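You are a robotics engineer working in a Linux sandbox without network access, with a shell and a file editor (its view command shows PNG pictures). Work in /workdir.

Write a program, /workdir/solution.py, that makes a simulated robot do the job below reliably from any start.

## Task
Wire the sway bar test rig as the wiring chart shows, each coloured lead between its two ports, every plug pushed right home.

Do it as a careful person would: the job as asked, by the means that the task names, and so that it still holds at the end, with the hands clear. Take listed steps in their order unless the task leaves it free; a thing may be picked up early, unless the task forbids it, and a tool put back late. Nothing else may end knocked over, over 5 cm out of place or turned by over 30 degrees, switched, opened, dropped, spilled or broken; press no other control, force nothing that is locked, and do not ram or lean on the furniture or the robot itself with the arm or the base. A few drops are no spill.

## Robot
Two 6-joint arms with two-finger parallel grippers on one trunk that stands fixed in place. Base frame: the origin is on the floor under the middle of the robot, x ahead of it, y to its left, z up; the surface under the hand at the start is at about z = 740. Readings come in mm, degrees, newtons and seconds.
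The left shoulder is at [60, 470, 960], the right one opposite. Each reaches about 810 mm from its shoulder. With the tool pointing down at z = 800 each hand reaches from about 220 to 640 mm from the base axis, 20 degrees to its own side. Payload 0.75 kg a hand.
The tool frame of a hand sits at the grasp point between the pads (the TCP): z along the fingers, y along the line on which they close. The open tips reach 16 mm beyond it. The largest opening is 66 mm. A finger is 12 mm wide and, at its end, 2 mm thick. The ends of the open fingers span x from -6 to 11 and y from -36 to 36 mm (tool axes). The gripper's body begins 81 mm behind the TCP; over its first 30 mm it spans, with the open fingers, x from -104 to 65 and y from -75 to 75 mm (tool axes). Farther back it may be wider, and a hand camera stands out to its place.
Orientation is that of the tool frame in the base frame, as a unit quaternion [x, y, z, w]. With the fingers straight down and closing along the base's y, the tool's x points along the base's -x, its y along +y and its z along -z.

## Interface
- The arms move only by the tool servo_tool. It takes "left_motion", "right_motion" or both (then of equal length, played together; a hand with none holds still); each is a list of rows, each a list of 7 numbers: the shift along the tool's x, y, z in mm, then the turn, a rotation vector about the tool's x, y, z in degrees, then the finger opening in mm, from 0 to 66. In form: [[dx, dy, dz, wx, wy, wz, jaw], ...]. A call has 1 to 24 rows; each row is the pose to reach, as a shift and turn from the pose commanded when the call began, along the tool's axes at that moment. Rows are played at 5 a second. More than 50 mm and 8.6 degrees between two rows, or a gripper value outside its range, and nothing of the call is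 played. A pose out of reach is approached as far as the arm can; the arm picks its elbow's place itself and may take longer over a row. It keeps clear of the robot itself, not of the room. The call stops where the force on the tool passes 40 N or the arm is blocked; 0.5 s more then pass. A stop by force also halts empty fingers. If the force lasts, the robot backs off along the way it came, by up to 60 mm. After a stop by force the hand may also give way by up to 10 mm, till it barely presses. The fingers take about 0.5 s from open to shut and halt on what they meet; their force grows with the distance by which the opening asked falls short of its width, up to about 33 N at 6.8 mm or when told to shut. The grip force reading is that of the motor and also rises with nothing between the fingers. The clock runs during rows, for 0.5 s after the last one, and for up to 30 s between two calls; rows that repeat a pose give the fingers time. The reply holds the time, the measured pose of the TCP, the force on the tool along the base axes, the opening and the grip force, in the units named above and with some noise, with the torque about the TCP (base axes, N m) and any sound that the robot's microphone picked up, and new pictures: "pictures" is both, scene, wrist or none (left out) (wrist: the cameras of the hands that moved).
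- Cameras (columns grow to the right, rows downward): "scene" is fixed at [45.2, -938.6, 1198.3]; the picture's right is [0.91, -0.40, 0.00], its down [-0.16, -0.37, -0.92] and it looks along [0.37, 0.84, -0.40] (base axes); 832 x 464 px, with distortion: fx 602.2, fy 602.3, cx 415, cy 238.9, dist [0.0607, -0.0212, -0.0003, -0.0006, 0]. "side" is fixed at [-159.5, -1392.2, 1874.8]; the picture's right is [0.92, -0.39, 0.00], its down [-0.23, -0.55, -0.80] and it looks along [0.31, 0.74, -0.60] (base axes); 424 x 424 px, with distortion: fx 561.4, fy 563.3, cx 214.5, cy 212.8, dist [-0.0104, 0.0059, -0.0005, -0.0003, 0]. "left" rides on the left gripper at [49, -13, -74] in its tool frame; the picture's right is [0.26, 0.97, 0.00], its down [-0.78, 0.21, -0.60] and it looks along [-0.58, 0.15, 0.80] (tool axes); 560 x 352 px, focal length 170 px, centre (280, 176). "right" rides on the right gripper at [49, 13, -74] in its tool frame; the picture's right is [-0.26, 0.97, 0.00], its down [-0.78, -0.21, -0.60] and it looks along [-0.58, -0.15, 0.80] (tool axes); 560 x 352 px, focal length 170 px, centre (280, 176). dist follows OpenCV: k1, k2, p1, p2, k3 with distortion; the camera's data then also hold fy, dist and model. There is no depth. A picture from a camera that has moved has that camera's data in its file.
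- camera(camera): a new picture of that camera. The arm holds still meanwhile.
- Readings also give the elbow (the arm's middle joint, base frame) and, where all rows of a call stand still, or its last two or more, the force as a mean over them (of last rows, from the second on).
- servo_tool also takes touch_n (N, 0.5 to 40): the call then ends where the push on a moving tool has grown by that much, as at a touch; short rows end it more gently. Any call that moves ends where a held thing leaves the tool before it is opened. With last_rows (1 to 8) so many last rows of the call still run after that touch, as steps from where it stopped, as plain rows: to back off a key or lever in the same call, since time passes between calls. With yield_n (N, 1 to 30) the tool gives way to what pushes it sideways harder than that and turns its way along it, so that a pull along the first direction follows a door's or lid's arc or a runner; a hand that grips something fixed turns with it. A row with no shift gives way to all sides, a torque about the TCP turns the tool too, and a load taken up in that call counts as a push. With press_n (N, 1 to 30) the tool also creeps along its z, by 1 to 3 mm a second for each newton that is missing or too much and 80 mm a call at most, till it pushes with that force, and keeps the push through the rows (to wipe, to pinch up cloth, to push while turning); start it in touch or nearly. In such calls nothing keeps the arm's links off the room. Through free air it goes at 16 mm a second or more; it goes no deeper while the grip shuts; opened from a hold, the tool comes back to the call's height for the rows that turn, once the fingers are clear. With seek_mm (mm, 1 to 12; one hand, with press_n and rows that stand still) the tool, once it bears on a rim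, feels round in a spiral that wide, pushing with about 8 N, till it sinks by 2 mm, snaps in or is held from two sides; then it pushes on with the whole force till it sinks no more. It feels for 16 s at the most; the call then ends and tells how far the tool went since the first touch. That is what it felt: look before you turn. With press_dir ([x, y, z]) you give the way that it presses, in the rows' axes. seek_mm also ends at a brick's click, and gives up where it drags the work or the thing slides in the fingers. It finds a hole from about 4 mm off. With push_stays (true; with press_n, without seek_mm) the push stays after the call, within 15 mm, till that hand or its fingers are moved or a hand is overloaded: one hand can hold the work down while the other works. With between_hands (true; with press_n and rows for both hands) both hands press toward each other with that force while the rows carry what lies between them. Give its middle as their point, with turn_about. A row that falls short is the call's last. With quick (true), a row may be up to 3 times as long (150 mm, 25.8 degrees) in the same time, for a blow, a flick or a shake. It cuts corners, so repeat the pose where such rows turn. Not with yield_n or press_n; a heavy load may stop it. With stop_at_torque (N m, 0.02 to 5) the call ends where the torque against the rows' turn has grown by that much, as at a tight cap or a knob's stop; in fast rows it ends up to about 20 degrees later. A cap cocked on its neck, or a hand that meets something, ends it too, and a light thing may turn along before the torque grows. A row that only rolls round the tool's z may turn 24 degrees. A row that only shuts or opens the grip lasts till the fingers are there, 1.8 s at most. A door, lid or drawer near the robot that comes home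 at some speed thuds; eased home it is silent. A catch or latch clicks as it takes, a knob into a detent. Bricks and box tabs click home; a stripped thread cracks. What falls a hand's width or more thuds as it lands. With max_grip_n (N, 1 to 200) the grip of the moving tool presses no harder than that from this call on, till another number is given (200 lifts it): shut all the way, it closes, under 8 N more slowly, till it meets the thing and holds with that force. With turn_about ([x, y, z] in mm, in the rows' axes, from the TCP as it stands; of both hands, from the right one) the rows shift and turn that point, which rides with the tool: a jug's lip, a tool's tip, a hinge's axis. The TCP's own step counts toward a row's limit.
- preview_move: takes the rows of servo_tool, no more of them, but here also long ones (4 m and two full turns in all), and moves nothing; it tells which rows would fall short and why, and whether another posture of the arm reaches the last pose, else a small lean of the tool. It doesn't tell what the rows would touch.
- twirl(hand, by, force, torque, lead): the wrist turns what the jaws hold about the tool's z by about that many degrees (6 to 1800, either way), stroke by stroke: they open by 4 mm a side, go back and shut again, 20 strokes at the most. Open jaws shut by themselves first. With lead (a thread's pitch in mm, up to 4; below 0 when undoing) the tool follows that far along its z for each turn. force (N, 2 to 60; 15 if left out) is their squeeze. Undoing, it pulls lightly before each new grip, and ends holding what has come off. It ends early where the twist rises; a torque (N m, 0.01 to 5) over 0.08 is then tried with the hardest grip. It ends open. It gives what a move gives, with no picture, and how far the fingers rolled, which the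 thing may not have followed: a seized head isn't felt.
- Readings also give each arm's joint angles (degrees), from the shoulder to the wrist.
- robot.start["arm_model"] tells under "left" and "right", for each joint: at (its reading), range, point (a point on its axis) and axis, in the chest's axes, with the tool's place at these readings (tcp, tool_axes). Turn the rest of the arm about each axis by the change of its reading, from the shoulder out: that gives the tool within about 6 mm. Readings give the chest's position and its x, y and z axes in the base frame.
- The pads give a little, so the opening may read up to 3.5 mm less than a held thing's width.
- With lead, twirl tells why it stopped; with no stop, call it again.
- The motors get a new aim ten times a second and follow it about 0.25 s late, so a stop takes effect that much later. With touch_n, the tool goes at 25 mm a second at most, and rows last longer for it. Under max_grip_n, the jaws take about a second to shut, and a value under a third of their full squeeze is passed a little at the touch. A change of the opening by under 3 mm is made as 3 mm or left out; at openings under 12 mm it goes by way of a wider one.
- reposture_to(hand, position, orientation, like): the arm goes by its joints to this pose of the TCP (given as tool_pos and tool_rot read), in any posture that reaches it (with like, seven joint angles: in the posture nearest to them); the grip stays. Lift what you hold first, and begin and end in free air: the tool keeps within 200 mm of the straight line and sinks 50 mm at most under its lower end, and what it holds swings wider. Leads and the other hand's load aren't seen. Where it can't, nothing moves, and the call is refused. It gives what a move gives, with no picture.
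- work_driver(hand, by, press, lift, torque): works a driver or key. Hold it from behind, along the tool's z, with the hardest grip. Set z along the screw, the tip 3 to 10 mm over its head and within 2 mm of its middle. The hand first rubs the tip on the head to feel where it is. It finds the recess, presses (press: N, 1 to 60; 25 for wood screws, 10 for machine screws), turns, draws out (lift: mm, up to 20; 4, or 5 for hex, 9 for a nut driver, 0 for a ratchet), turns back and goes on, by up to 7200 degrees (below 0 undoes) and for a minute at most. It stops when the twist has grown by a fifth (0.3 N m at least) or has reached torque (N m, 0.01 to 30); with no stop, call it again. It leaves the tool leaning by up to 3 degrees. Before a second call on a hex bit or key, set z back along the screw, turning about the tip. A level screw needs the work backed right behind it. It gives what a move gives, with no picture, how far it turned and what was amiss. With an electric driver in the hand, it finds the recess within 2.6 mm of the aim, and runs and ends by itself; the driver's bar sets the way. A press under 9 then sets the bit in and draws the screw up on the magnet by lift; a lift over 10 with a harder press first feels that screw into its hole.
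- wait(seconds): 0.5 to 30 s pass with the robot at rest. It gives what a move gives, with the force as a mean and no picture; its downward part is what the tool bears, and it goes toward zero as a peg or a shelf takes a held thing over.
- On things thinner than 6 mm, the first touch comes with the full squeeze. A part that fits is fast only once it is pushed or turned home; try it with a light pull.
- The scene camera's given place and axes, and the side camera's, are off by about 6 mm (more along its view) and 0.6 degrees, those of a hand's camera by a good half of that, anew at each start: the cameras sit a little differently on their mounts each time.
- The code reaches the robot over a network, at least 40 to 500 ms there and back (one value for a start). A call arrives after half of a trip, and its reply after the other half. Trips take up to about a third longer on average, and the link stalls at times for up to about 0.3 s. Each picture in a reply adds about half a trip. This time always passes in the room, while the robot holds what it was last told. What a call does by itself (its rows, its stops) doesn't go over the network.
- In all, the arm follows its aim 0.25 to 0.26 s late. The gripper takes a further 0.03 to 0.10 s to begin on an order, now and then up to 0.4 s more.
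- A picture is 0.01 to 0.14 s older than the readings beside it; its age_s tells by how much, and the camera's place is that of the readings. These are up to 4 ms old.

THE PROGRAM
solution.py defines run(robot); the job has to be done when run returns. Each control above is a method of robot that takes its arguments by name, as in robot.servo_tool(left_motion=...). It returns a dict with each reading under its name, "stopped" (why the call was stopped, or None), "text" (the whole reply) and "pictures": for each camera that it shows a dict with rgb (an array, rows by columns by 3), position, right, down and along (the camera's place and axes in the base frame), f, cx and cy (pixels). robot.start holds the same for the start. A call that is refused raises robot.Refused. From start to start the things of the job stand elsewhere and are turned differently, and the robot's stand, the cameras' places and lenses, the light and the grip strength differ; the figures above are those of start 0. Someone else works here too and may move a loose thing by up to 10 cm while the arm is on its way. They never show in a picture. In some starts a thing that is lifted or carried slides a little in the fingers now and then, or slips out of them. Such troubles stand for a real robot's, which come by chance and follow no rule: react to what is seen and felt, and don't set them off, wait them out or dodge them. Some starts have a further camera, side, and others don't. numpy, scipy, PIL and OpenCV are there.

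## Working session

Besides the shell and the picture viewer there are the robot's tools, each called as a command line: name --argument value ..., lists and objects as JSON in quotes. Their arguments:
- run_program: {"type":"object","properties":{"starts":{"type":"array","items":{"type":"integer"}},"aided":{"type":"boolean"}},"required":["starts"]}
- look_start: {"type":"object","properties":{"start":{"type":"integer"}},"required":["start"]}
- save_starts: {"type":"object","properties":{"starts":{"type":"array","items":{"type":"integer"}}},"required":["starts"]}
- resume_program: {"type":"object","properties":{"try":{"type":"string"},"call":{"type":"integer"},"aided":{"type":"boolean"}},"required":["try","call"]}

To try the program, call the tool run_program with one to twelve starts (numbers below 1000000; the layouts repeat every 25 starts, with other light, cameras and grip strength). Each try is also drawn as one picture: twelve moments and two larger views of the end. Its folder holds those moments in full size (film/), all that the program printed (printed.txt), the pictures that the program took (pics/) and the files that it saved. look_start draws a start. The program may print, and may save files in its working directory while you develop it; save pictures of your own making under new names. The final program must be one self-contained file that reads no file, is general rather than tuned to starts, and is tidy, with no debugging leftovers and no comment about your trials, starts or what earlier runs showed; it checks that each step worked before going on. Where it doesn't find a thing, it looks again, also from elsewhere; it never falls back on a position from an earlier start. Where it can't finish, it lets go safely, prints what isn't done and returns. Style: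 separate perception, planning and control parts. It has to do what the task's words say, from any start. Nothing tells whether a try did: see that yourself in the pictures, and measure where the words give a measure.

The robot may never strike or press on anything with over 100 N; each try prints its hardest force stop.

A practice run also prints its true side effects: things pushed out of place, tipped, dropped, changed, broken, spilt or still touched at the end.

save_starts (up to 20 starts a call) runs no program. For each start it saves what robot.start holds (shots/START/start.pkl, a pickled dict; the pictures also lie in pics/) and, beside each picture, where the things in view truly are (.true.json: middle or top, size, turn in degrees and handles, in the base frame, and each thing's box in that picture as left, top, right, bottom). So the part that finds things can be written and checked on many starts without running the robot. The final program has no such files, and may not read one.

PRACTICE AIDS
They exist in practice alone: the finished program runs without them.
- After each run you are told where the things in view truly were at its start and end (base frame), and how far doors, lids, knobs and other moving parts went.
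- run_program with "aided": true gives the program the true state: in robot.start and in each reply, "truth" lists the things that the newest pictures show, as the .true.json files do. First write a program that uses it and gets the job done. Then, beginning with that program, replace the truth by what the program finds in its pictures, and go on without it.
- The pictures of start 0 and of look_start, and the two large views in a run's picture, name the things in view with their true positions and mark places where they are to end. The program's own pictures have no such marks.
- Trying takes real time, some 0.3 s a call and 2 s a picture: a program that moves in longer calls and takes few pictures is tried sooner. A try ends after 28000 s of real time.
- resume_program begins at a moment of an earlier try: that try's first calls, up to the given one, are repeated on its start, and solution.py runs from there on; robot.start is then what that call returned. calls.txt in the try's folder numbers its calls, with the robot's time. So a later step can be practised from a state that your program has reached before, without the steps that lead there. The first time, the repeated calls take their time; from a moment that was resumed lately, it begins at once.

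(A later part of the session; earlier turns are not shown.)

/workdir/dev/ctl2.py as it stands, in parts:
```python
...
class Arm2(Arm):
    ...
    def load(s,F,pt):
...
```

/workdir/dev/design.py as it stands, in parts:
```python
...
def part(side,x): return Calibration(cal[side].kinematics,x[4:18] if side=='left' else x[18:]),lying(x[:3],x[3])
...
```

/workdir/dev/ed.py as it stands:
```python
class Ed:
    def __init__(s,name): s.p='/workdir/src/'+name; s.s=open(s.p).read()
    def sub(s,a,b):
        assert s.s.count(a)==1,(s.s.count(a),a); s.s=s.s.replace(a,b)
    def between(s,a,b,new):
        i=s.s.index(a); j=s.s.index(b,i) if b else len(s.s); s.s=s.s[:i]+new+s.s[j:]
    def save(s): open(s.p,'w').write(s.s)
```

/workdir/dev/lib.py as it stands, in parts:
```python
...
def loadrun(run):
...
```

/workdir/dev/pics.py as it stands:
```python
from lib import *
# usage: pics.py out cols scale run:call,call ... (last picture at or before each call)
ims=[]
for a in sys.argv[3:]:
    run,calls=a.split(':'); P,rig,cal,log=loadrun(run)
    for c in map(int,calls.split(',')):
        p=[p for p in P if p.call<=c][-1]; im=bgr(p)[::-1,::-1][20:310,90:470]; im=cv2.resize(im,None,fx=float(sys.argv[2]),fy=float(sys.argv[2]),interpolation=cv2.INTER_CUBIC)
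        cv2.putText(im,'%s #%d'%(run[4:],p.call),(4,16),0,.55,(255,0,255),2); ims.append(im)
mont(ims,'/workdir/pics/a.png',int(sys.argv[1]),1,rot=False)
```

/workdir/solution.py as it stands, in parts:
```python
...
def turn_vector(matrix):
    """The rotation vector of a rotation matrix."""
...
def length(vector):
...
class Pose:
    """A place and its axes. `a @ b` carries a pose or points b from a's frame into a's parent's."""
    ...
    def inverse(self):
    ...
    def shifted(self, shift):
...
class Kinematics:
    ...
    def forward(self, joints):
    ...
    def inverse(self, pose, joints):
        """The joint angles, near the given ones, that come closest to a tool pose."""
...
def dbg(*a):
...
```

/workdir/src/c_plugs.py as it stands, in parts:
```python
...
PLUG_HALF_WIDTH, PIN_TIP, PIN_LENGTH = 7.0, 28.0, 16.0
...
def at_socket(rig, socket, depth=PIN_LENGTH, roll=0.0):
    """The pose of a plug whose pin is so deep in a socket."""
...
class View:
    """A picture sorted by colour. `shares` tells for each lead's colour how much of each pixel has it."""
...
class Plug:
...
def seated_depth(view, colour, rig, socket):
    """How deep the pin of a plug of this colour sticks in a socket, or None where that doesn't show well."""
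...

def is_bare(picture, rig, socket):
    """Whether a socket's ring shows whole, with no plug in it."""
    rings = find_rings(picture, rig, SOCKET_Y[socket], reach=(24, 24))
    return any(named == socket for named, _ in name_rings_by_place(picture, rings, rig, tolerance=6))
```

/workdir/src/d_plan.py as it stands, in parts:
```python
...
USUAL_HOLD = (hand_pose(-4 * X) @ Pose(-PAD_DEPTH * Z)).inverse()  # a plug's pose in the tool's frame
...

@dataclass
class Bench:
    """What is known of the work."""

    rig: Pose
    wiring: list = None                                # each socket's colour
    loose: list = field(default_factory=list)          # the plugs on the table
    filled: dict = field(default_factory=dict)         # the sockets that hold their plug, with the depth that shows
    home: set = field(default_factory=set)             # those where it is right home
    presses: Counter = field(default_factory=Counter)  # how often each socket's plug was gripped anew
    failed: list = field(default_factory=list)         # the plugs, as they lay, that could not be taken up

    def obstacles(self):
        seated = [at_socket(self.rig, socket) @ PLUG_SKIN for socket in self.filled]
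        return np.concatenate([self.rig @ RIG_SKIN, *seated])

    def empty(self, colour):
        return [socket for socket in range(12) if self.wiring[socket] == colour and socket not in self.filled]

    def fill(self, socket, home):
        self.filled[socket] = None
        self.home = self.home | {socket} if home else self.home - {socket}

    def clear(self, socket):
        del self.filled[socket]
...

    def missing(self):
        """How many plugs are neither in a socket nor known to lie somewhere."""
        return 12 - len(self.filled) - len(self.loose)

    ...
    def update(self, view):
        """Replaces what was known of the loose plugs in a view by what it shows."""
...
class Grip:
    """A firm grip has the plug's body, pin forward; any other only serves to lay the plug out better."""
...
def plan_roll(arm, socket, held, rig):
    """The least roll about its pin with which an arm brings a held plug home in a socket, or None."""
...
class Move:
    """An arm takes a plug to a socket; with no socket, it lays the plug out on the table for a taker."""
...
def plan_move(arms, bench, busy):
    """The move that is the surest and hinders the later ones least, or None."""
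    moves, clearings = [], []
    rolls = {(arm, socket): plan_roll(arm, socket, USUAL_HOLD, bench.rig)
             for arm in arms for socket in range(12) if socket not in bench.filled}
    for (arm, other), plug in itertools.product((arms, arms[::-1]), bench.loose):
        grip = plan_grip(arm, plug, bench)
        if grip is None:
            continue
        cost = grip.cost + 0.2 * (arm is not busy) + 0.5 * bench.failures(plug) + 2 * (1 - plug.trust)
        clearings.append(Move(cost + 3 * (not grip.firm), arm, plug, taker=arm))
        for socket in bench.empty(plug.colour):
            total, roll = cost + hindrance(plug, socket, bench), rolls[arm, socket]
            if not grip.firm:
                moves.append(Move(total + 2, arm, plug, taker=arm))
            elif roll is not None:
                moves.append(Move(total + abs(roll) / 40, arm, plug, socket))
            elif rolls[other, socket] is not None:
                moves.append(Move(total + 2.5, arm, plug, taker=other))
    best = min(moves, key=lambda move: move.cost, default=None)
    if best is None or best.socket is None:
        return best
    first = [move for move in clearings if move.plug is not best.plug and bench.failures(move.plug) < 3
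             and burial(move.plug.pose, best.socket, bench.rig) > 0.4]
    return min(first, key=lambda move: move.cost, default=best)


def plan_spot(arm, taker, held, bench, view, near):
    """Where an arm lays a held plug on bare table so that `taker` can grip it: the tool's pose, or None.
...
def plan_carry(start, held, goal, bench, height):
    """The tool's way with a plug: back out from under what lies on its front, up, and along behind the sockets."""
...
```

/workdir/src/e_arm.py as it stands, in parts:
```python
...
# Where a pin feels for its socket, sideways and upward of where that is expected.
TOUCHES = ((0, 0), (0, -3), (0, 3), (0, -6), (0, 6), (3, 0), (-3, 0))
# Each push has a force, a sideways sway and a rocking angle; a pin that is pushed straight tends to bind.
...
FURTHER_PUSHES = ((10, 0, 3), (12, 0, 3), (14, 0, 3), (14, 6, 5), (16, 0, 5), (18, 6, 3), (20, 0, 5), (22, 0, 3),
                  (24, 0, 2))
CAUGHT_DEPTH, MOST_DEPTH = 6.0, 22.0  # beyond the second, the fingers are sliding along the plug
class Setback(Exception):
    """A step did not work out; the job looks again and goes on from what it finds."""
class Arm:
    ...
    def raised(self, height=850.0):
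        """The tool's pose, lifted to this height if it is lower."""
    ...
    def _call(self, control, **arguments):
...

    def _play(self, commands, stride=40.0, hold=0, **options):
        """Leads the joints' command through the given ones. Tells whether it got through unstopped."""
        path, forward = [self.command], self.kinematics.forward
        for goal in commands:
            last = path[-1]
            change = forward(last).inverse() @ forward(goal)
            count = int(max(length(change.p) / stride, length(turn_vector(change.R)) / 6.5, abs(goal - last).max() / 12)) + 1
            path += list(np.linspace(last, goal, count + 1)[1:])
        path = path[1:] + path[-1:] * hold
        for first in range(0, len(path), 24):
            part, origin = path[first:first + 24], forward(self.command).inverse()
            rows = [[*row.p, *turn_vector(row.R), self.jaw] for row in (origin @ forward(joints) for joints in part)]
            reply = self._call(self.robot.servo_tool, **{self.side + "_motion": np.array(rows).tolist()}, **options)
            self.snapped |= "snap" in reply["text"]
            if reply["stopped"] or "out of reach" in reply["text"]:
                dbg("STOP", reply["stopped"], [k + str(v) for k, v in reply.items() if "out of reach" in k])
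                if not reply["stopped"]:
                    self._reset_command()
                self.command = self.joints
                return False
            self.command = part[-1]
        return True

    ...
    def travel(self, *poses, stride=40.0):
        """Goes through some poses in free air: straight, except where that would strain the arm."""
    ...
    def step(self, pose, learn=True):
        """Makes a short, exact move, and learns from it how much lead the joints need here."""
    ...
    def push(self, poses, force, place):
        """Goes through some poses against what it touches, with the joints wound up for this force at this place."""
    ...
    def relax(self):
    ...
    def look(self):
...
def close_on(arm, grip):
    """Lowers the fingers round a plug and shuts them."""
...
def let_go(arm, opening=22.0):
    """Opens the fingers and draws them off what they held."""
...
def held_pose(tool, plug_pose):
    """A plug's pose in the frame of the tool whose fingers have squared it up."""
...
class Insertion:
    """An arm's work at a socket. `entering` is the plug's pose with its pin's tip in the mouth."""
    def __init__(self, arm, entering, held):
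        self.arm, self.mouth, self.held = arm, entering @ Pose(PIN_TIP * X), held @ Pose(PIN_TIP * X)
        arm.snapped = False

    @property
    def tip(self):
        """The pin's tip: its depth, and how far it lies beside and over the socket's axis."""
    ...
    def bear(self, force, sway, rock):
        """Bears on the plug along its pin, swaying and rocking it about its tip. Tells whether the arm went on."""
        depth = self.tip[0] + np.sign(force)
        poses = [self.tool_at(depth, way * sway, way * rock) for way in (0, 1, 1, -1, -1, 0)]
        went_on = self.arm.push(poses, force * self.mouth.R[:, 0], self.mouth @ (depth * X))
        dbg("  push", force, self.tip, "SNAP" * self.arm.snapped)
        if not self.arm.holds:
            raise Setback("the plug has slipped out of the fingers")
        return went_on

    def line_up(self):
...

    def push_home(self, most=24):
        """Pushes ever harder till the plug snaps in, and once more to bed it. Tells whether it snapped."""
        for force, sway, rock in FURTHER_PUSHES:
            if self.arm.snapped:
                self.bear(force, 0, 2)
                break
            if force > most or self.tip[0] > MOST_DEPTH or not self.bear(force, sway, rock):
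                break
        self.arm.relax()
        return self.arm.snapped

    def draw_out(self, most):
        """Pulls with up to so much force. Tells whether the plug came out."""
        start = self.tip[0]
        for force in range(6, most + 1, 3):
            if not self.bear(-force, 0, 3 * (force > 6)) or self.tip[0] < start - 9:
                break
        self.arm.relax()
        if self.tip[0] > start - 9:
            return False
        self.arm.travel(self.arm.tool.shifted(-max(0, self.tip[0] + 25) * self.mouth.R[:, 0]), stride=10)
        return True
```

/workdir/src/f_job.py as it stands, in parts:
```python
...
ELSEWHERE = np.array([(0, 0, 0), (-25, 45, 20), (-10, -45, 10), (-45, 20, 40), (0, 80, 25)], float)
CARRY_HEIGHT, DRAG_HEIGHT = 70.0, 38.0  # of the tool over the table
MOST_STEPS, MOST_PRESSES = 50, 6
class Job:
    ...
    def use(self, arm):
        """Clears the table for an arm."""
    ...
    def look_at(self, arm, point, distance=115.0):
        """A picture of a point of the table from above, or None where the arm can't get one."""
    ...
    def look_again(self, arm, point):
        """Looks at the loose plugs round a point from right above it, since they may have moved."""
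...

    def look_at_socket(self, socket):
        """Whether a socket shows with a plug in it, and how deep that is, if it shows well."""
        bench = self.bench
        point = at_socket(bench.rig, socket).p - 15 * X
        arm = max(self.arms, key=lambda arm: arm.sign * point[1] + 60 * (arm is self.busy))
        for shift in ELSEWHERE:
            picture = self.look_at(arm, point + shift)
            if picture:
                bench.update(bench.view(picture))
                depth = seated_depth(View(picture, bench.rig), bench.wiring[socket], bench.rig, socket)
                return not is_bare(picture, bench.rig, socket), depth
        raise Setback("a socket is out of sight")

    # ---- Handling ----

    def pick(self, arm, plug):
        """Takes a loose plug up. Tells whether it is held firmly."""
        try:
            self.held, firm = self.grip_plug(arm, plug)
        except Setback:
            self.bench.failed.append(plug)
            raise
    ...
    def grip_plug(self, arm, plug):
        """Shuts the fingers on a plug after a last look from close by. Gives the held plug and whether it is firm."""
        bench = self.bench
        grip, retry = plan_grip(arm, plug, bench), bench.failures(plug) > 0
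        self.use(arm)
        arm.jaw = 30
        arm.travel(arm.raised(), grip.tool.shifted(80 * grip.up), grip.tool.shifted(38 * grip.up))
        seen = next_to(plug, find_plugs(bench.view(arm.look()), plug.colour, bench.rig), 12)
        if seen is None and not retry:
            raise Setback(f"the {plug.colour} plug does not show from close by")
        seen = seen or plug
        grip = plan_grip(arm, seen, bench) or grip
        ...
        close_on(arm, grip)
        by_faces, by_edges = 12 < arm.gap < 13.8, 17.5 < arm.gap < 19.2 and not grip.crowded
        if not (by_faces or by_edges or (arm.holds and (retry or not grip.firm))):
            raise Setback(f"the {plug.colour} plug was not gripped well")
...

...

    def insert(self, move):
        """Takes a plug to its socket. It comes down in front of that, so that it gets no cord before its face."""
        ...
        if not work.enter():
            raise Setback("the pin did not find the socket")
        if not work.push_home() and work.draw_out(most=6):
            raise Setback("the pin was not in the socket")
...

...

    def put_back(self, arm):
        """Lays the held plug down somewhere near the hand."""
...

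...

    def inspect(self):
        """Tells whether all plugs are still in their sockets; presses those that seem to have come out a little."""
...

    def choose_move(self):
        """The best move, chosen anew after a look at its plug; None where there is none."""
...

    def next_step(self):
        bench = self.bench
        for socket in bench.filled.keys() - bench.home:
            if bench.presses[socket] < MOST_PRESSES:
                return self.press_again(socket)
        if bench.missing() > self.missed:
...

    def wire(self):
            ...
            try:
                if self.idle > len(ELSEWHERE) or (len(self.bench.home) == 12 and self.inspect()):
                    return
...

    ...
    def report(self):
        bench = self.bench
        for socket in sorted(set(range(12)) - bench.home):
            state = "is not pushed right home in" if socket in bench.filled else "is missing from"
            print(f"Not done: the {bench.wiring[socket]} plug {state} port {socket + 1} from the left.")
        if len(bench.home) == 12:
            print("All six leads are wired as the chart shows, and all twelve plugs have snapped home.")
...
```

```bash
cd /workdir && cat src/c_wiring.py | head -40; grep -n "RIG_BOUNDS\|SOCKET_HEIGHT\b.*=" src/b_calib.py; python3 - <<'EOF'
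import json
t=json.load(open('/workdir/shots/0/pics/000_scene.true.json')) if __import__('os').path.exists('/workdir/shots/0/pics/000_scene.true.json') else None
print(str(t)[:100])
EOF
ls runs/015_start4 runs/015_start4/film; sed -n 465,469p runs/015_start4/calls.txt | cut -c1-200
```

```text
# ======================================================================================
# Perception: the chart
# ======================================================================================

# The chart draws the rig's four boxes to scale, with a white dot for each socket and a coloured line below it.
CHART = Pose((170, 0, 130), turn(27 * Y))
CHART_BOXES = ((0, 1), (2, 5), (6, 9), (10, 11))
INK_HUES = {"red": (-0.82, 0.38, 0.44), "yellow": (-0.52, -0.29, 0.81),
            "green": (0.46, -0.81, 0.35), "blue": (0.58, 0.21, -0.79)}


def name_ink(ink):
    """The colour of an ink that takes these shares of red, green and blue from the paper."""
    hue = ink - ink.mean()
    if length(hue) > 0.05:
        return max(INK_HUES, key=lambda colour: hue @ INK_HUES[colour])
    return "black" if ink.mean() > 0.32 else "white"


def draw_boxes(scale):
    """The chart's boxes and dots at so many pixels to a mm of the rig, and the pixels of the dots."""
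    def pixel(y, z):
        return np.rint(scale * np.c_[345 - y, 78 - z + 0 * y]).astype(int)

    drawing, dots = np.ones(pixel(-345, -22)[0, ::-1], np.float32), pixel(SOCKET_Y, 0)
    for first, last in CHART_BOXES:
        corners = pixel(SOCKET_Y[first] + 30, 69)[0], pixel(SOCKET_Y[last] - 30, -16)[0]
        cv2.rectangle(drawing, *(corner.tolist() for corner in corners), 0.3 if first else 0.5, -1)
    for dot in dots:
        cv2.circle(drawing, dot.tolist(), round(9 * scale), 1.0, -1)
    return cv2.GaussianBlur(drawing, (0, 0), 3 * scale), dots


def best_match(image, pattern):
    """How well a pattern matches where it does best, and its corner's pixel there."""
    grain = np.float32(5 * (np.indices(image.shape).sum(0) % 2))  # keeps blank parts from matching anything
    _, score, _, corner = cv2.minMaxLoc(cv2.matchTemplate(image + grain, pattern, cv2.TM_CCOEFF_NORMED))
    return score, np.array(corner)


8:SOCKET_HEIGHT = 35.0
10:RIG_BOUNDS = np.array([(-1.5, -338, -SOCKET_HEIGHT - 1), (90, 338, 42)])
{'time_s': 0.0, 'things': [{'name': 'red test lead', 'centre': [307.0, 10.0, 743.0], 'corners': [[22
runs/015_start4:
cal.pkl
calls.txt
dbg.txt
film
film.png
log.pkl
pics
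printed.txt
solution.py

runs/015_start4/film:
00_0s.png
01_43s.png
02_73s.png
03_120s.png
04_177s.png
05_222s.png
06_308s.png
07_383s.png
08_530s.png
09_732s.png
10_814s.png
11_942s.png
465 850.1 s servo_tool
466 852.5 s servo_tool
467 854.2 s servo_tool
468 855.5 s servo_tool
469 858.4 s servo_tool
```

```bash
cd /workdir/dev && python3 - <<'EOF'
from lib import *
P,rig,cal,log=loadrun('015_start11')
np.set_printoptions(suppress=True,precision=0,linewidth=200)
for c in range(408,416):
    n,kw,r=log[c]; print(c,len(kw.get('right_motion',[])),np.array(r['right_tool_pos']),np.array(r['right_ft_force']),np.array(r['right_joint angles'])[[0,1,3,4,5,6]],r['right_finger_gap'],(r['stopped'] or '')[:230])
print(np.array(log[411][1]['right_motion'])[:12,:6])
EOF
python3 pics.py 3 1.1 015_start11:403,405,414
```

```text
408 1 [438. 105. 766.] [-3. -7.  2.] [ 59.  64.  47. -13.  35.  54.] 25.8 
409 1 [438. 105. 764.] [-3. -5.  6.] [ 59.  64.  47. -13.  35.  55.] 26.0 
410 3 [438. 106. 764.] [ 2. -1.  8.] [ 59.  64.  47. -14.  35.  55.] 14.8 
411 14 [426.  24. 791.] [-0. -2. -0.] [ 61.  51.  68. -36.  42.  92.] 12.9 stopped in row 10 (right hand): the force on the tool passed its limit at 40 N (the readings are from after the stop); the commanded pose is now the measured one
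412 1 [423.  30. 793.] [-2. -2. -1.] [ 61.  51.  68. -36.  42.  92.] 12.8 
413 6 [418.  38. 821.] [ 2.  3. -4.] [ 62.  48.  68. -37.  44.  91.] 12.8 
414 1 [418.  38. 822.] [ 2.  3. -2.] [ 62.  48.  68. -37.  44.  91.] 12.8 
415 9 [400.  16. 793.] [-0.  0.  0.] [ 64.  51.  68. -39.  51.  86.] 12.8 
[[ -21.    5.  -16.   -0.   -1.    0.]
 [   2.    9.  -29.   -1.   -2.   -1.]
 [  -8.   11.  -32.   -1.   -3.   -1.]
 [  -4.    8.  -37.   -0.   -1.    0.]
 [  13.   -0.  -46.    4.   -1.    4.]
 [  27.   -9.  -57.    9.   -2.    7.]
 [  38.  -18.  -69.   13.   -4.   10.]
 [  46.  -26.  -83.   17.   -7.   14.]
 [  60.  -36.  -92.   21.   -7.   18.]
 [  74.  -46. -102.   26.   -7.   22.]
 [  87.  -55. -113.   30.   -9.   26.]
 [  99.  -64. -126.   34.  -10.   29.]]
```

View /workdir/pics/a.png

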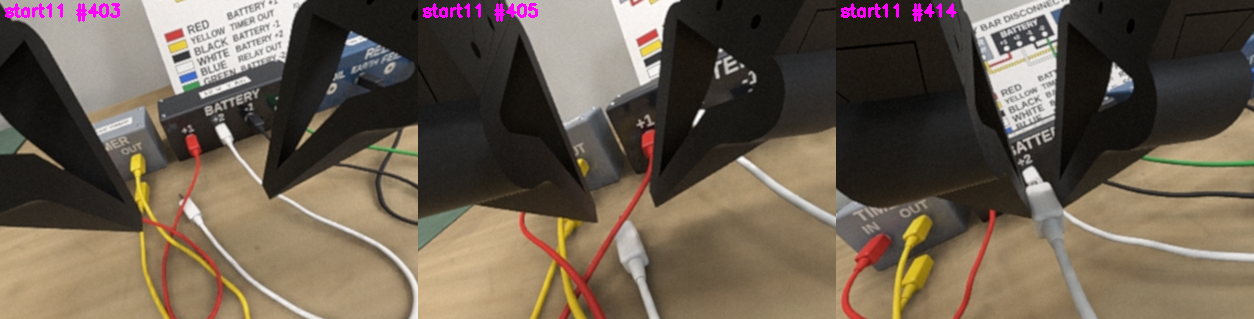

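```bash
cd /workdir/dev && cat > /tmp/e2.py <<'EOF'
import sys; sys.path.insert(0,'/workdir/dev')
from ed import Ed
e=Ed('d_plan.py')
e.between('@dataclass\nclass Bench','    def obstacles','''@dataclass
class Seat:
    """What is known of a plug in its socket."""

    snapped: bool = False  # it was heard to snap in, and has not shown well out since
    home: bool = False     # and nothing casts doubt on its being right home
    depth: float = None    # how deep its pin shows


@dataclass
class Bench:
    """What is known of the work."""

    rig: Pose
    wiring: list = None                                # each socket's colour
    loose: list = field(default_factory=list)          # the plugs on the table
    filled: dict = field(default_factory=dict)         # the sockets that hold their plug, each with its Seat
    presses: Counter = field(default_factory=Counter)  # how often each socket's plug was gripped anew
    failed: list = field(default_factory=list)         # the plugs, as they lay, that could not be taken up

    def unfinished(self):
        return [socket for socket in range(12) if not self.filled.get(socket, Seat()).home]

''')
e.between('    def fill(self','    def missing','')
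e.sub("moves.append(Move(total + 2, arm, plug, taker=arm))","moves.append(Move(total + 3, arm, plug, taker=arm))")
e.save()

e=Ed('e_arm.py')
e.between('    def _play(self','            reply = self._call(self.robot.servo_tool','''    def _between(self, start, goal, stride):
        """Joint commands from one to another, in steps that are short enough for a row."""
        for count in itertools.count(int(abs(goal - start).max() / 12) + 1):
            commands = np.linspace(start, goal, count + 1)
            poses = [self.kinematics.forward(joints) for joints in commands]
            steps = [first.inverse() @ second for first, second in zip(poses, poses[1:])]
            if all(length(step.p) < stride and length(turn_vector(step.R)) < 6.5 for step in steps):
                return list(commands[1:])

    def _play(self, commands, stride=40.0, hold=0, **options):
        """Leads the joints' command through the given ones. Tells whether it got through unstopped."""
        path = [joints for start, goal in zip([self.command, *commands], commands)
                for joints in self._between(start, goal, stride)] + commands[-1:] * hold
        while path:
            origin = self.kinematics.forward(self.command).inverse()
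            poses = [origin @ self.kinematics.forward(joints) for joints in path[:24]]
            rows = [[*pose.p, *turn_vector(pose.R), self.jaw] for pose in poses]
            rows = list(itertools.takewhile(lambda row: length(row[3:6]) < 90, rows))
''')
e.sub("            self.command = part[-1]\n","            self.command, path = path[len(rows) - 1], path[len(rows):]\n")
e.sub('''        arm.snapped = False

''','''        self.stopped = arm.snapped = False

''')
e.sub('''        dbg("  push", force''','''        self.stopped = not went_on
        dbg("  push", force''')
e.sub('''        """Bears on the plug along its pin, swaying and rocking it about its tip. Tells whether the arm went on."""''','''        """Bears on the plug along its pin, swaying it and rocking it about its tip."""''')
e.sub('''        went_on = self.arm.push(poses, force * self.mouth.R[:, 0], self.mouth @ (depth * X))
        self.stopped = not went_on
''','''        self.stopped = not self.arm.push(poses, force * self.mouth.R[:, 0], self.mouth @ (depth * X))
''')
e.sub('''            raise Setback("the plug has slipped out of the fingers")
        return went_on
''','''            raise Setback("the plug has slipped out of the fingers")
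''')
e.between('    def push_home','    def draw_out','''    def push_home(self, most):
        """Pushes ever harder till the plug snaps in, and once more to bed it. Tells whether it snapped."""
        for force, sway, rock in FURTHER_PUSHES:
            if self.arm.snapped:
                self.bear(force, 0, 2)
                break
            if force > most or self.tip[0] > MOST_DEPTH:
                break
            self.bear(force, sway, rock)
            if self.stopped:
                break
        self.arm.relax()
        return self.arm.snapped

''')
e.sub('''            if not self.bear(-force, 0, 3 * (force > 6)) or self.tip[0] < start - 9:
''','''            self.bear(-force, 0, 3 * (force > 6))
            if self.stopped or self.tip[0] < start - 9:
''')
e.sub("TOUCHES = ((0, 0), (0, -3), (0, 3), (0, -6), (0, 6), (3, 0), (-3, 0))","TOUCHES = ((0, 0), (0, 3), (0, -3), (0, 6), (0, -6), (3, 0), (-3, 0), (0, 9))")
e.save()

e=Ed('f_job.py')
e.between('    def look_at_socket','    # ---- Handling','''    def check_seat(self, socket):
        """Looks at a plug in its socket. One that seems to have come out, even a little, no longer counts as home."""
        bench, seat = self.bench, self.bench.filled[socket]
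        point = at_socket(bench.rig, socket).p - 15 * X
        arm = max(self.arms, key=lambda arm: arm.sign * point[1] + 60 * (arm is self.busy))
        picture = next(filter(None, (self.look_at(arm, point + shift) for shift in ELSEWHERE)), None)
        if picture is None:
            raise Setback("a socket is out of sight")
        bench.update(bench.view(picture))
        before, seat.depth = seat.depth, seated_depth(View(picture, bench.rig), bench.wiring[socket], bench.rig, socket)
        if ring_shows(picture, bench.rig, socket):
            dbg("  RING SHOWS", socket)
            seat.snapped = seat.home = False
        elif before and seat.depth and seat.depth < min(before, PIN_LENGTH - 1.5) - 3:
            seat.home = False

''')
e.between('        by_faces, by_edges =','    def insert(self','''        by_body = 12 < arm.gap < (13.8 if grip.crowded else 19.2)
        if not (by_body or (arm.holds and (retry or not grip.firm))):
            raise Setback(f"the {plug.colour} plug was not gripped well")
        on_edge = 0.4 * max(0, arm.gap - 13) * by_body  # a plug that lies on an edge is as much higher as it is wider
        return Plug(plug.colour, held_pose(arm.tool, seen.pose.shifted(on_edge * Z))), grip.firm and by_body

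    def carry(self, arm, tool):
        """Takes the held plug to a tool pose; one that hangs by its boot or cord stays low."""
        height = CARRY_HEIGHT if arm.gap > 12 else DRAG_HEIGHT
        arm.travel(*plan_carry(arm.tool, self.held.pose, tool, self.bench, height), stride=30)
        if not arm.holds:
            raise Setback(f"the {self.held.colour} plug has slipped out of the fingers")

    def lay_down(self, arm, taker, near, view):
        """Lays the held plug on a bare spot near a place, and sees where it has come to lie."""
        tool = plan_spot(arm, taker, self.held, self.bench, view, near)
        if tool is None:
            raise Setback("there is no room to lay a plug down")
        dbg("  spot", (tool @ self.held.pose).p, (tool @ self.held.pose).heading)
        self.carry(arm, tool.shifted(20 * Z))
        for lift in (10, 4, 0):
            arm.step(tool.shifted(lift * Z), learn=lift > 5)
        place, self.held = (arm.tool @ self.held.pose).p, None
        let_go(arm, 26)
        self.look_again(arm, place)

    def lay_out(self, move):
        """Lays a plug where it is in nobody's way and its taker can grip it."""
        arm, bench = move.arm, self.bench
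        near = np.array([bench.rig.p[0] - 150, move.plug.pose.p[1] if move.taker is arm else 0])
        view = bench.view(self.look_at(arm, near, 130) or arm.look())
        self.pick(arm, move.plug)
        self.lay_down(arm, move.taker, near, view)

''')
e.between('        if not work.push_home() and','    def put_back','''        snapped = work.push_home(most=24)
        if not snapped and work.draw_out(most=6):
            raise Setback("the pin was not in the socket")
        self.leave(arm, socket, Seat(snapped, snapped and not work.stopped))

    def leave(self, arm, socket, seat):
        """Lets go of a plug in a socket, and sees whether it stays there."""
        self.held, self.bench.filled[socket] = None, seat
        let_go(arm, arm.gap + 9)
        self.check_seat(socket)

    def press_again(self, socket):
        """Grips a plug anew that sticks in its socket, and pushes it home; one that won't go is drawn out."""
        bench, seat = self.bench, self.bench.filled[socket]
        bench.presses[socket] += 1
        dbg("PRESS", socket, seat)
        rolls = {arm: plan_roll(arm, socket, USUAL_HOLD, bench.rig) for arm in self.arms}
        arm = min((arm for arm in self.arms if rolls[arm] is not None), key=lambda arm: abs(rolls[arm]))
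        pose = at_socket(bench.rig, socket, np.clip(seat.depth or 11, 8, 14), rolls[arm])
        grip = Grip(pose @ Pose(-2 * X) @ USUAL_HOLD.inverse(), 27, up=pose.R[:, 2])
        self.use(arm)
        arm.jaw = grip.opening
        arm.travel(arm.raised(), grip.tool.shifted(65 * grip.up))
        close_on(arm, grip)
        if arm.gap < 7:
            del bench.filled[socket]
            raise Setback("there is no plug in the socket")
        held = held_pose(arm.tool, pose)
        work = Insertion(arm, at_socket(bench.rig, socket, 0, rolls[arm]), held)
        snapped = work.push_home(most=16 if seat.snapped else 24) or seat.snapped
        if not snapped and bench.presses[socket] % 2 == 0 and work.draw_out(most=21):
            self.held = Plug(bench.wiring[socket], held)
            del bench.filled[socket]
            raise Setback("the plug would not go home")
        self.leave(arm, socket, Seat(snapped, snapped and not work.stopped))

''')
e.between('    def inspect(self','    def choose_move','''    def is_done(self):
        """Whether all plugs are home, and still show so when they are looked over once more."""
        if not self.bench.unfinished():
            for socket in range(12)[::self.busy.sign]:
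                self.check_seat(socket)
        return not self.bench.unfinished()

''')
e.sub('''        for socket in bench.filled.keys() - bench.home:
            if bench.presses[socket] < MOST_PRESSES:
''','''        for socket in bench.unfinished():
            if socket in bench.filled and bench.presses[socket] < MOST_PRESSES:
''')
e.sub("or (len(self.bench.home) == 12 and self.inspect()):","or self.is_done():")
e.sub("for socket in sorted(set(range(12)) - bench.home):","for socket in bench.unfinished():")
e.sub("if len(bench.home) == 12:","if not bench.unfinished():")
e.save()
e=Ed('c_plugs.py')
e.sub('''def is_bare(picture, rig, socket):
    """Whether a socket's ring shows whole, with no plug in it."""''','''def ring_shows(picture, rig, socket):
    """Whether a socket's ring shows whole, which it does not behind a plug that is home."""''')
e.save()
EOF
python3 /tmp/e2.py && cd /workdir && ./build.sh && python3 -m pyflakes solution.py 2>&1 | head; grep -n "class Picture" -A6 src/b_calib.py | head -12; sed -n '/def _play/,/def _reset/p' src/e_arm.py
```

```text
python3.13: No module named pyflakes
25:class Picture:
26-    """A hand camera's picture. `camera` is where it was taken from: x right, y down, z along."""
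27-
28-    def __init__(self, data, tool, joints, gap):
29-        self.rgb = np.asarray(data["rgb"], np.float32)
30-        self.focal, self.centre = data["f"], np.array([data["cx"], data["cy"]]) - 0.5
31-        self.joints, self.gap, self.tool = joints, gap, tool
    def _play(self, commands, stride=40.0, hold=0, **options):
        """Leads the joints' command through the given ones. Tells whether it got through unstopped."""
        path = [joints for start, goal in zip([self.command, *commands], commands)
                for joints in self._between(start, goal, stride)] + commands[-1:] * hold
        while path:
            origin = self.kinematics.forward(self.command).inverse()
            poses = [origin @ self.kinematics.forward(joints) for joints in path[:24]]
            rows = [[*pose.p, *turn_vector(pose.R), self.jaw] for pose in poses]
            rows = list(itertools.takewhile(lambda row: length(row[3:6]) < 90, rows))
            reply = self._call(self.robot.servo_tool, **{self.side + "_motion": np.array(rows).tolist()}, **options)
            self.snapped |= "snap" in reply["text"]
            if reply["stopped"] or "out of reach" in reply["text"]:
                dbg("STOP", reply["stopped"], [k + str(v) for k, v in reply.items() if "out of reach" in k])
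                if not reply["stopped"]:
                    self._reset_command()
                self.command = self.joints
                return False
            self.command, path = path[len(rows) - 1], path[len(rows):]
        return True

    def _reset_command(self):
```

run_program --starts '[5,6,8,10,25,26]'

```text
start 5: the program ran to its end; ended at 1004 s after 588 calls; force stops 1, the hardest at 40 N; side effects: none; picture: runs/016_start5/film.png
truly, at the start (base frame, mm): red test lead middle [291.0, 151.0, 744.0]; red plug middle [426.0, 123.0, 747.0], turned -112.0 degrees; red plug middle [394.0, 75.0, 747.0], turned -112.0 degrees; yellow test lead middle [268.0, 132.0, 744.0]; yellow plug middle [371.0, 224.0, 747.0], turned -57.0 degrees; yellow plug middle [391.0, 168.0, 747.0], turned -60.0 degrees; black test lead middle [335.0, -92.0, 743.0]; black plug middle [457.0, -144.0, 747.0], turned -121.0 degrees; black plug middle [425.0, -190.0, 747.0], turned -127.0 degrees; white test lead middle [282.0, -17.0, 744.0]; white plug middle [416.0, 2.0, 747.0], turned -97.0 degrees; white plug middle [406.0, -61.0, 747.0], turned -93.0 degrees; blue test lead middle [269.0, -368.0, 743.0]; blue plug middle [402.0, -385.0, 747.0], turned -112.0 degrees; blue plug middle [381.0, -436.0, 747.0], turned -112.0 degrees; green test lead middle [295.0, -275.0, 743.0]
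truly, at the end (base frame, mm): red test lead middle [427.0, 84.0, 755.0]; red plug middle [528.0, 200.0, 776.0], turned -89.0 degrees; red plug middle [528.0, 75.0, 776.0], turned -90.0 degrees; yellow test lead middle [446.0, -4.0, 768.0]; yellow plug middle [528.0, -140.0, 776.0], turned -91.0 degrees; yellow plug middle [528.0, 155.0, 776.0], turned -90.0 degrees; black test lead middle [406.0, -103.0, 753.0]; black plug middle [528.0, -15.0, 776.0], turned -90.0 degrees; black plug middle [528.0, -185.0, 776.0], turned -90.0 degrees; white test lead middle [419.0, -100.0, 757.0]; white plug middle [528.0, 30.0, 776.0], turned -90.0 degrees; white plug middle [528.0, -230.0, 776.0], turned -90.0 degrees; blue test lead middle [402.0, -340.0, 758.0]; blue plug middle [528.0, -275.0, 776.0], turned -90.0 degrees; blue plug middle [528.0, -400.0, 776.0], turned -90.0 degrees; green test lead middle [449.0, -207.0, 768.0]
All six leads are wired as the chart shows, and all twelve plugs have snapped home.
calls 589 clock 1004.4 real 1168 setbacks 2

start 6: the program ran to its end; ended at 1121 s after 628 calls; force stops 1, the hardest at 45 N; side effects: none; picture: runs/016_start6/film.png
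truly, at the start (base frame, mm): red test lead middle [321.0, 58.0, 744.0]; red plug middle [451.0, 92.0, 747.0], turned -87.0 degrees; red plug middle [450.0, 36.0, 747.0], turned -90.0 degrees; yellow test lead middle [321.0, 234.0, 743.0]; yellow plug middle [451.0, 206.0, 747.0], turned -114.0 degrees; yellow plug middle [428.0, 155.0, 747.0], turned -114.0 degrees; black test lead middle [333.0, -218.0, 743.0]; black plug middle [449.0, -153.0, 747.0], turned -73.0 degrees; black plug middle [466.0, -207.0, 747.0], turned -73.0 degrees; white test lead middle [299.0, -9.0, 744.0]; white plug middle [424.0, -3.0, 747.0], turned -101.0 degrees; white plug middle [429.0, -54.0, 747.0], turned -98.0 degrees; blue test lead middle [328.0, -510.0, 743.0]; blue plug middle [420.0, -415.0, 747.0], turned -56.0 degrees; blue plug middle [451.0, -461.0, 747.0], turned -56.0 degrees; green test lead middle [367.0, -353.0, 743.0]
truly, at the end (base frame, mm): red test lead middle [457.0, 83.0, 770.0]; red plug middle [528.0, 75.0, 776.0], turned -90.0 degrees; red plug middle [528.0, 200.0, 776.0], turned -89.0 degrees; yellow test lead middle [433.0, 7.0, 770.0]; yellow plug middle [526.0, -140.0, 776.0], turned -91.0 degrees; yellow plug middle [528.0, 155.0, 776.0], turned -90.0 degrees; black test lead middle [406.0, -103.0, 754.0]; black plug middle [528.0, -15.0, 776.0], turned -89.0 degrees; black plug middle [528.0, -185.0, 776.0], turned -90.0 degrees; white test lead middle [427.0, -77.0, 761.0]; white plug middle [528.0, 30.0, 776.0], turned -90.0 degrees; white plug middle [528.0, -230.0, 776.0], turned -91.0 degrees; blue test lead middle [413.0, -337.0, 758.0]; blue plug middle [528.0, -400.0, 776.0], turned -90.0 degrees; blue plug middle [528.0, -275.0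, 776.0], turned -90.0 degrees; green test lead middle [476.0, -166.0, 772.0]
All six leads are wired as the chart shows, and all twelve plugs have snapped home.
calls 629 clock 1120.5 real 1629 setbacks 1

start 8: the program ran to its end; ended at 1355 s after 863 calls; force stops 2, the hardest at 40 N; side effects: none; picture: runs/016_start8/film.png
truly, at the start (base frame, mm): red test lead middle [378.0, 170.0, 744.0]; red plug middle [506.0, 127.0, 747.0], turned -121.0 degrees; red plug middle [469.0, 75.0, 747.0], turned -120.0 degrees; yellow test lead middle [359.0, 188.0, 744.0]; yellow plug middle [470.0, 256.0, 747.0], turned -76.0 degrees; yellow plug middle [494.0, 203.0, 747.0], turned -70.0 degrees; black test lead middle [339.0, -185.0, 743.0]; black plug middle [448.0, -109.0, 747.0], turned -67.0 degrees; black plug middle [470.0, -161.0, 747.0], turned -67.0 degrees; white test lead middle [339.0, -52.0, 743.0]; white plug middle [452.0, 17.0, 747.0], turned -71.0 degrees; white plug middle [470.0, -36.0, 747.0], turned -71.0 degrees; blue test lead middle [270.0, -432.0, 744.0]; blue plug middle [382.0, -364.0, 747.0], turned -75.0 degrees; blue plug middle [408.0, -434.0, 747.0], turned -80.0 degrees; green test lead middle [344.0, -382.0, 743.0]
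truly, at the end (base frame, mm): red test lead middle [404.0, 127.0, 753.0]; red plug middle [528.0, 200.0, 776.0], turned -90.0 degrees; red plug middle [528.0, 75.0, 776.0], turned -90.0 degrees; yellow test lead middle [493.0, -28.0, 771.0]; yellow plug middle [528.0, 155.0, 776.0], turned -90.0 degrees; yellow plug middle [528.0, -140.0, 776.0], turned -90.0 degrees; black test lead middle [406.0, -100.0, 754.0]; black plug middle [528.0, -15.0, 776.0], turned -90.0 degrees; black plug middle [528.0, -185.0, 776.0], turned -90.0 degrees; white test lead middle [421.0, -98.0, 756.0]; white plug middle [528.0, 30.0, 776.0], turned -90.0 degrees; white plug middle [528.0, -230.0, 776.0], turned -90.0 degrees; blue test lead middle [413.0, -339.0, 758.0]; blue plug middle [528.0, -400.0, 776.0], turned -90.0 degrees; blue plug middle [528.0, -275.0, 776.0], turned -90.0 degrees; green test lead middle [427.0, -207.0, 758.0]
All six leads are wired as the chart shows, and all twelve plugs have snapped home.
calls 864 clock 1355.2 real 1848 setbacks 3

start 10: the program ran to its end; ended at 827 s after 524 calls; force stops 0; side effects: none; picture: runs/016_start10/film.png
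truly, at the start (base frame, mm): red test lead middle [322.0, 40.0, 743.0]; red plug middle [432.0, 114.0, 747.0], turned -68.0 degrees; red plug middle [453.0, 62.0, 747.0], turned -68.0 degrees; yellow test lead middle [314.0, 291.0, 743.0]; yellow plug middle [443.0, 260.0, 747.0], turned -116.0 degrees; yellow plug middle [419.0, 210.0, 747.0], turned -116.0 degrees; black test lead middle [290.0, -113.0, 743.0]; black plug middle [420.0, -136.0, 747.0], turned -115.0 degrees; black plug middle [398.0, -190.0, 747.0], turned -111.0 degrees; white test lead middle [383.0, -139.0, 744.0]; white plug middle [497.0, -71.0, 747.0], turned -72.0 degrees; white plug middle [513.0, -124.0, 747.0], turned -71.0 degrees; blue test lead middle [375.0, -529.0, 743.0]; blue plug middle [466.0, -431.0, 747.0], turned -55.0 degrees; blue plug middle [498.0, -477.0, 747.0], turned -55.0 degrees; green test lead middle [359.0, -293.0, 743.0]
truly, at the end (base frame, mm): red test lead middle [401.0, 137.0, 758.0]; red plug middle [528.0, 200.0, 776.0], turned -90.0 degrees; red plug middle [528.0, 75.0, 776.0], turned -90.0 degrees; yellow test lead middle [464.0, -6.0, 765.0]; yellow plug middle [528.0, 155.0, 776.0], turned -89.0 degrees; yellow plug middle [528.0, -140.0, 776.0], turned -90.0 degrees; black test lead middle [447.0, -84.0, 753.0]; black plug middle [528.0, -185.0, 776.0], turned -90.0 degrees; black plug middle [528.0, -15.0, 776.0], turned 95.0 degrees; white test lead middle [455.0, -97.0, 756.0]; white plug middle [528.0, -230.0, 776.0], turned -91.0 degrees; white plug middle [528.0, 30.0, 776.0], turned -89.0 degrees; blue test lead middle [413.0, -342.0, 758.0]; blue plug middle [528.0, -400.0, 776.0], turned -90.0 degrees; blue plug middle [528.0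, -275.0, 776.0], turned -90.0 degrees; green test lead middle [428.0, -208.0, 755.0]
All six leads are wired as the chart shows, and all twelve plugs have snapped home.
calls 525 clock 827.3 real 1022 setbacks 0

start 25: the program ran to its end; ended at 975 s after 536 calls; force stops 1, the hardest at 61 N; side effects: none; picture: runs/016_start25/film.png
truly, at the start (base frame, mm): red test lead middle [307.0, 10.0, 743.0]; red plug middle [414.0, 90.0, 747.0], turned -65.0 degrees; red plug middle [437.0, 38.0, 747.0], turned -65.0 degrees; yellow test lead middle [324.0, 208.0, 743.0]; yellow plug middle [450.0, 249.0, 747.0], turned -84.0 degrees; yellow plug middle [456.0, 193.0, 747.0], turned -84.0 degrees; black test lead middle [353.0, -103.0, 744.0]; black plug middle [489.0, -122.0, 747.0], turned -109.0 degrees; black plug middle [460.0, -171.0, 747.0], turned -108.0 degrees; white test lead middle [291.0, -89.0, 744.0]; white plug middle [405.0, -30.0, 747.0], turned -72.0 degrees; white plug middle [426.0, -79.0, 747.0], turned -83.0 degrees; blue test lead middle [406.0, -517.0, 743.0]; blue plug middle [511.0, -435.0, 747.0], turned -64.0 degrees; blue plug middle [535.0, -486.0, 747.0], turned -64.0 degrees; green test lead middle [364.0, -349.0, 743.0]
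truly, at the end (base frame, mm): red test lead middle [433.0, 94.0, 759.0]; red plug middle [528.0, 75.0, 776.0], turned -90.0 degrees; red plug middle [528.0, 200.0, 776.0], turned -89.0 degrees; yellow test lead middle [439.0, 11.0, 769.0]; yellow plug middle [528.0, -140.0, 776.0], turned -90.0 degrees; yellow plug middle [528.0, 155.0, 776.0], turned -90.0 degrees; black test lead middle [406.0, -102.0, 755.0]; black plug middle [528.0, -15.0, 776.0], turned -90.0 degrees; black plug middle [528.0, -185.0, 776.0], turned -90.0 degrees; white test lead middle [418.0, -98.0, 757.0]; white plug middle [528.0, 30.0, 776.0], turned -90.0 degrees; white plug middle [528.0, -230.0, 776.0], turned -90.0 degrees; blue test lead middle [413.0, -341.0, 758.0]; blue plug middle [528.0, -400.0, 776.0], turned -90.0 degrees; blue plug middle [528.0, -275.0, 776.0], turned -91.0 degrees; green test lead middle [427.0, -206.0, 759.0]
All six leads are wired as the chart shows, and all twelve plugs have snapped home.
calls 537 clock 975.0 real 1060 setbacks 0

start 26: the program ran to its end; ended at 832 s after 522 calls; force stops 0; side effects: none; picture: runs/016_start26/film.png
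truly, at the start (base frame, mm): red test lead middle [291.0, 69.0, 743.0]; red plug middle [420.0, 103.0, 747.0], turned -87.0 degrees; red plug middle [422.0, 47.0, 747.0], turned -87.0 degrees; yellow test lead middle [395.0, 266.0, 743.0]; yellow plug middle [525.0, 293.0, 747.0], turned -90.0 degrees; yellow plug middle [525.0, 237.0, 747.0], turned -90.0 degrees; black test lead middle [354.0, -187.0, 743.0]; black plug middle [485.0, -165.0, 747.0], turned -93.0 degrees; black plug middle [483.0, -221.0, 747.0], turned -93.0 degrees; white test lead middle [292.0, -100.0, 743.0]; white plug middle [404.0, -29.0, 747.0], turned -70.0 degrees; white plug middle [423.0, -81.0, 747.0], turned -70.0 degrees; blue test lead middle [308.0, -380.0, 743.0]; blue plug middle [440.0, -385.0, 747.0], turned -104.0 degrees; blue plug middle [426.0, -439.0, 747.0], turned -104.0 degrees; green test lead middle [377.0, -309.0, 743.0]
truly, at the end (base frame, mm): red test lead middle [459.0, 64.0, 768.0]; red plug middle [528.0, 200.0, 776.0], turned -89.0 degrees; red plug middle [528.0, 75.0, 776.0], turned -90.0 degrees; yellow test lead middle [459.0, -4.0, 765.0]; yellow plug middle [528.0, 155.0, 776.0], turned -89.0 degrees; yellow plug middle [528.0, -140.0, 776.0], turned -90.0 degrees; black test lead middle [451.0, -127.0, 768.0]; black plug middle [528.0, -185.0, 776.0], turned -151.0 degrees; black plug middle [528.0, -15.0, 776.0], turned -90.0 degrees; white test lead middle [467.0, -84.0, 764.0]; white plug middle [528.0, -230.0, 776.0], turned -91.0 degrees; white plug middle [528.0, 30.0, 776.0], turned -90.0 degrees; blue test lead middle [414.0, -337.0, 758.0]; blue plug middle [528.0, -400.0, 776.0], turned -90.0 degrees; blue plug middle [528.0,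 -275.0, 776.0], turned -90.0 degrees; green test lead middle [428.0, -208.0, 755.0]
All six leads are wired as the chart shows, and all twelve plugs have snapped home.
calls 523 clock 832.3 real 1018 setbacks 0
```

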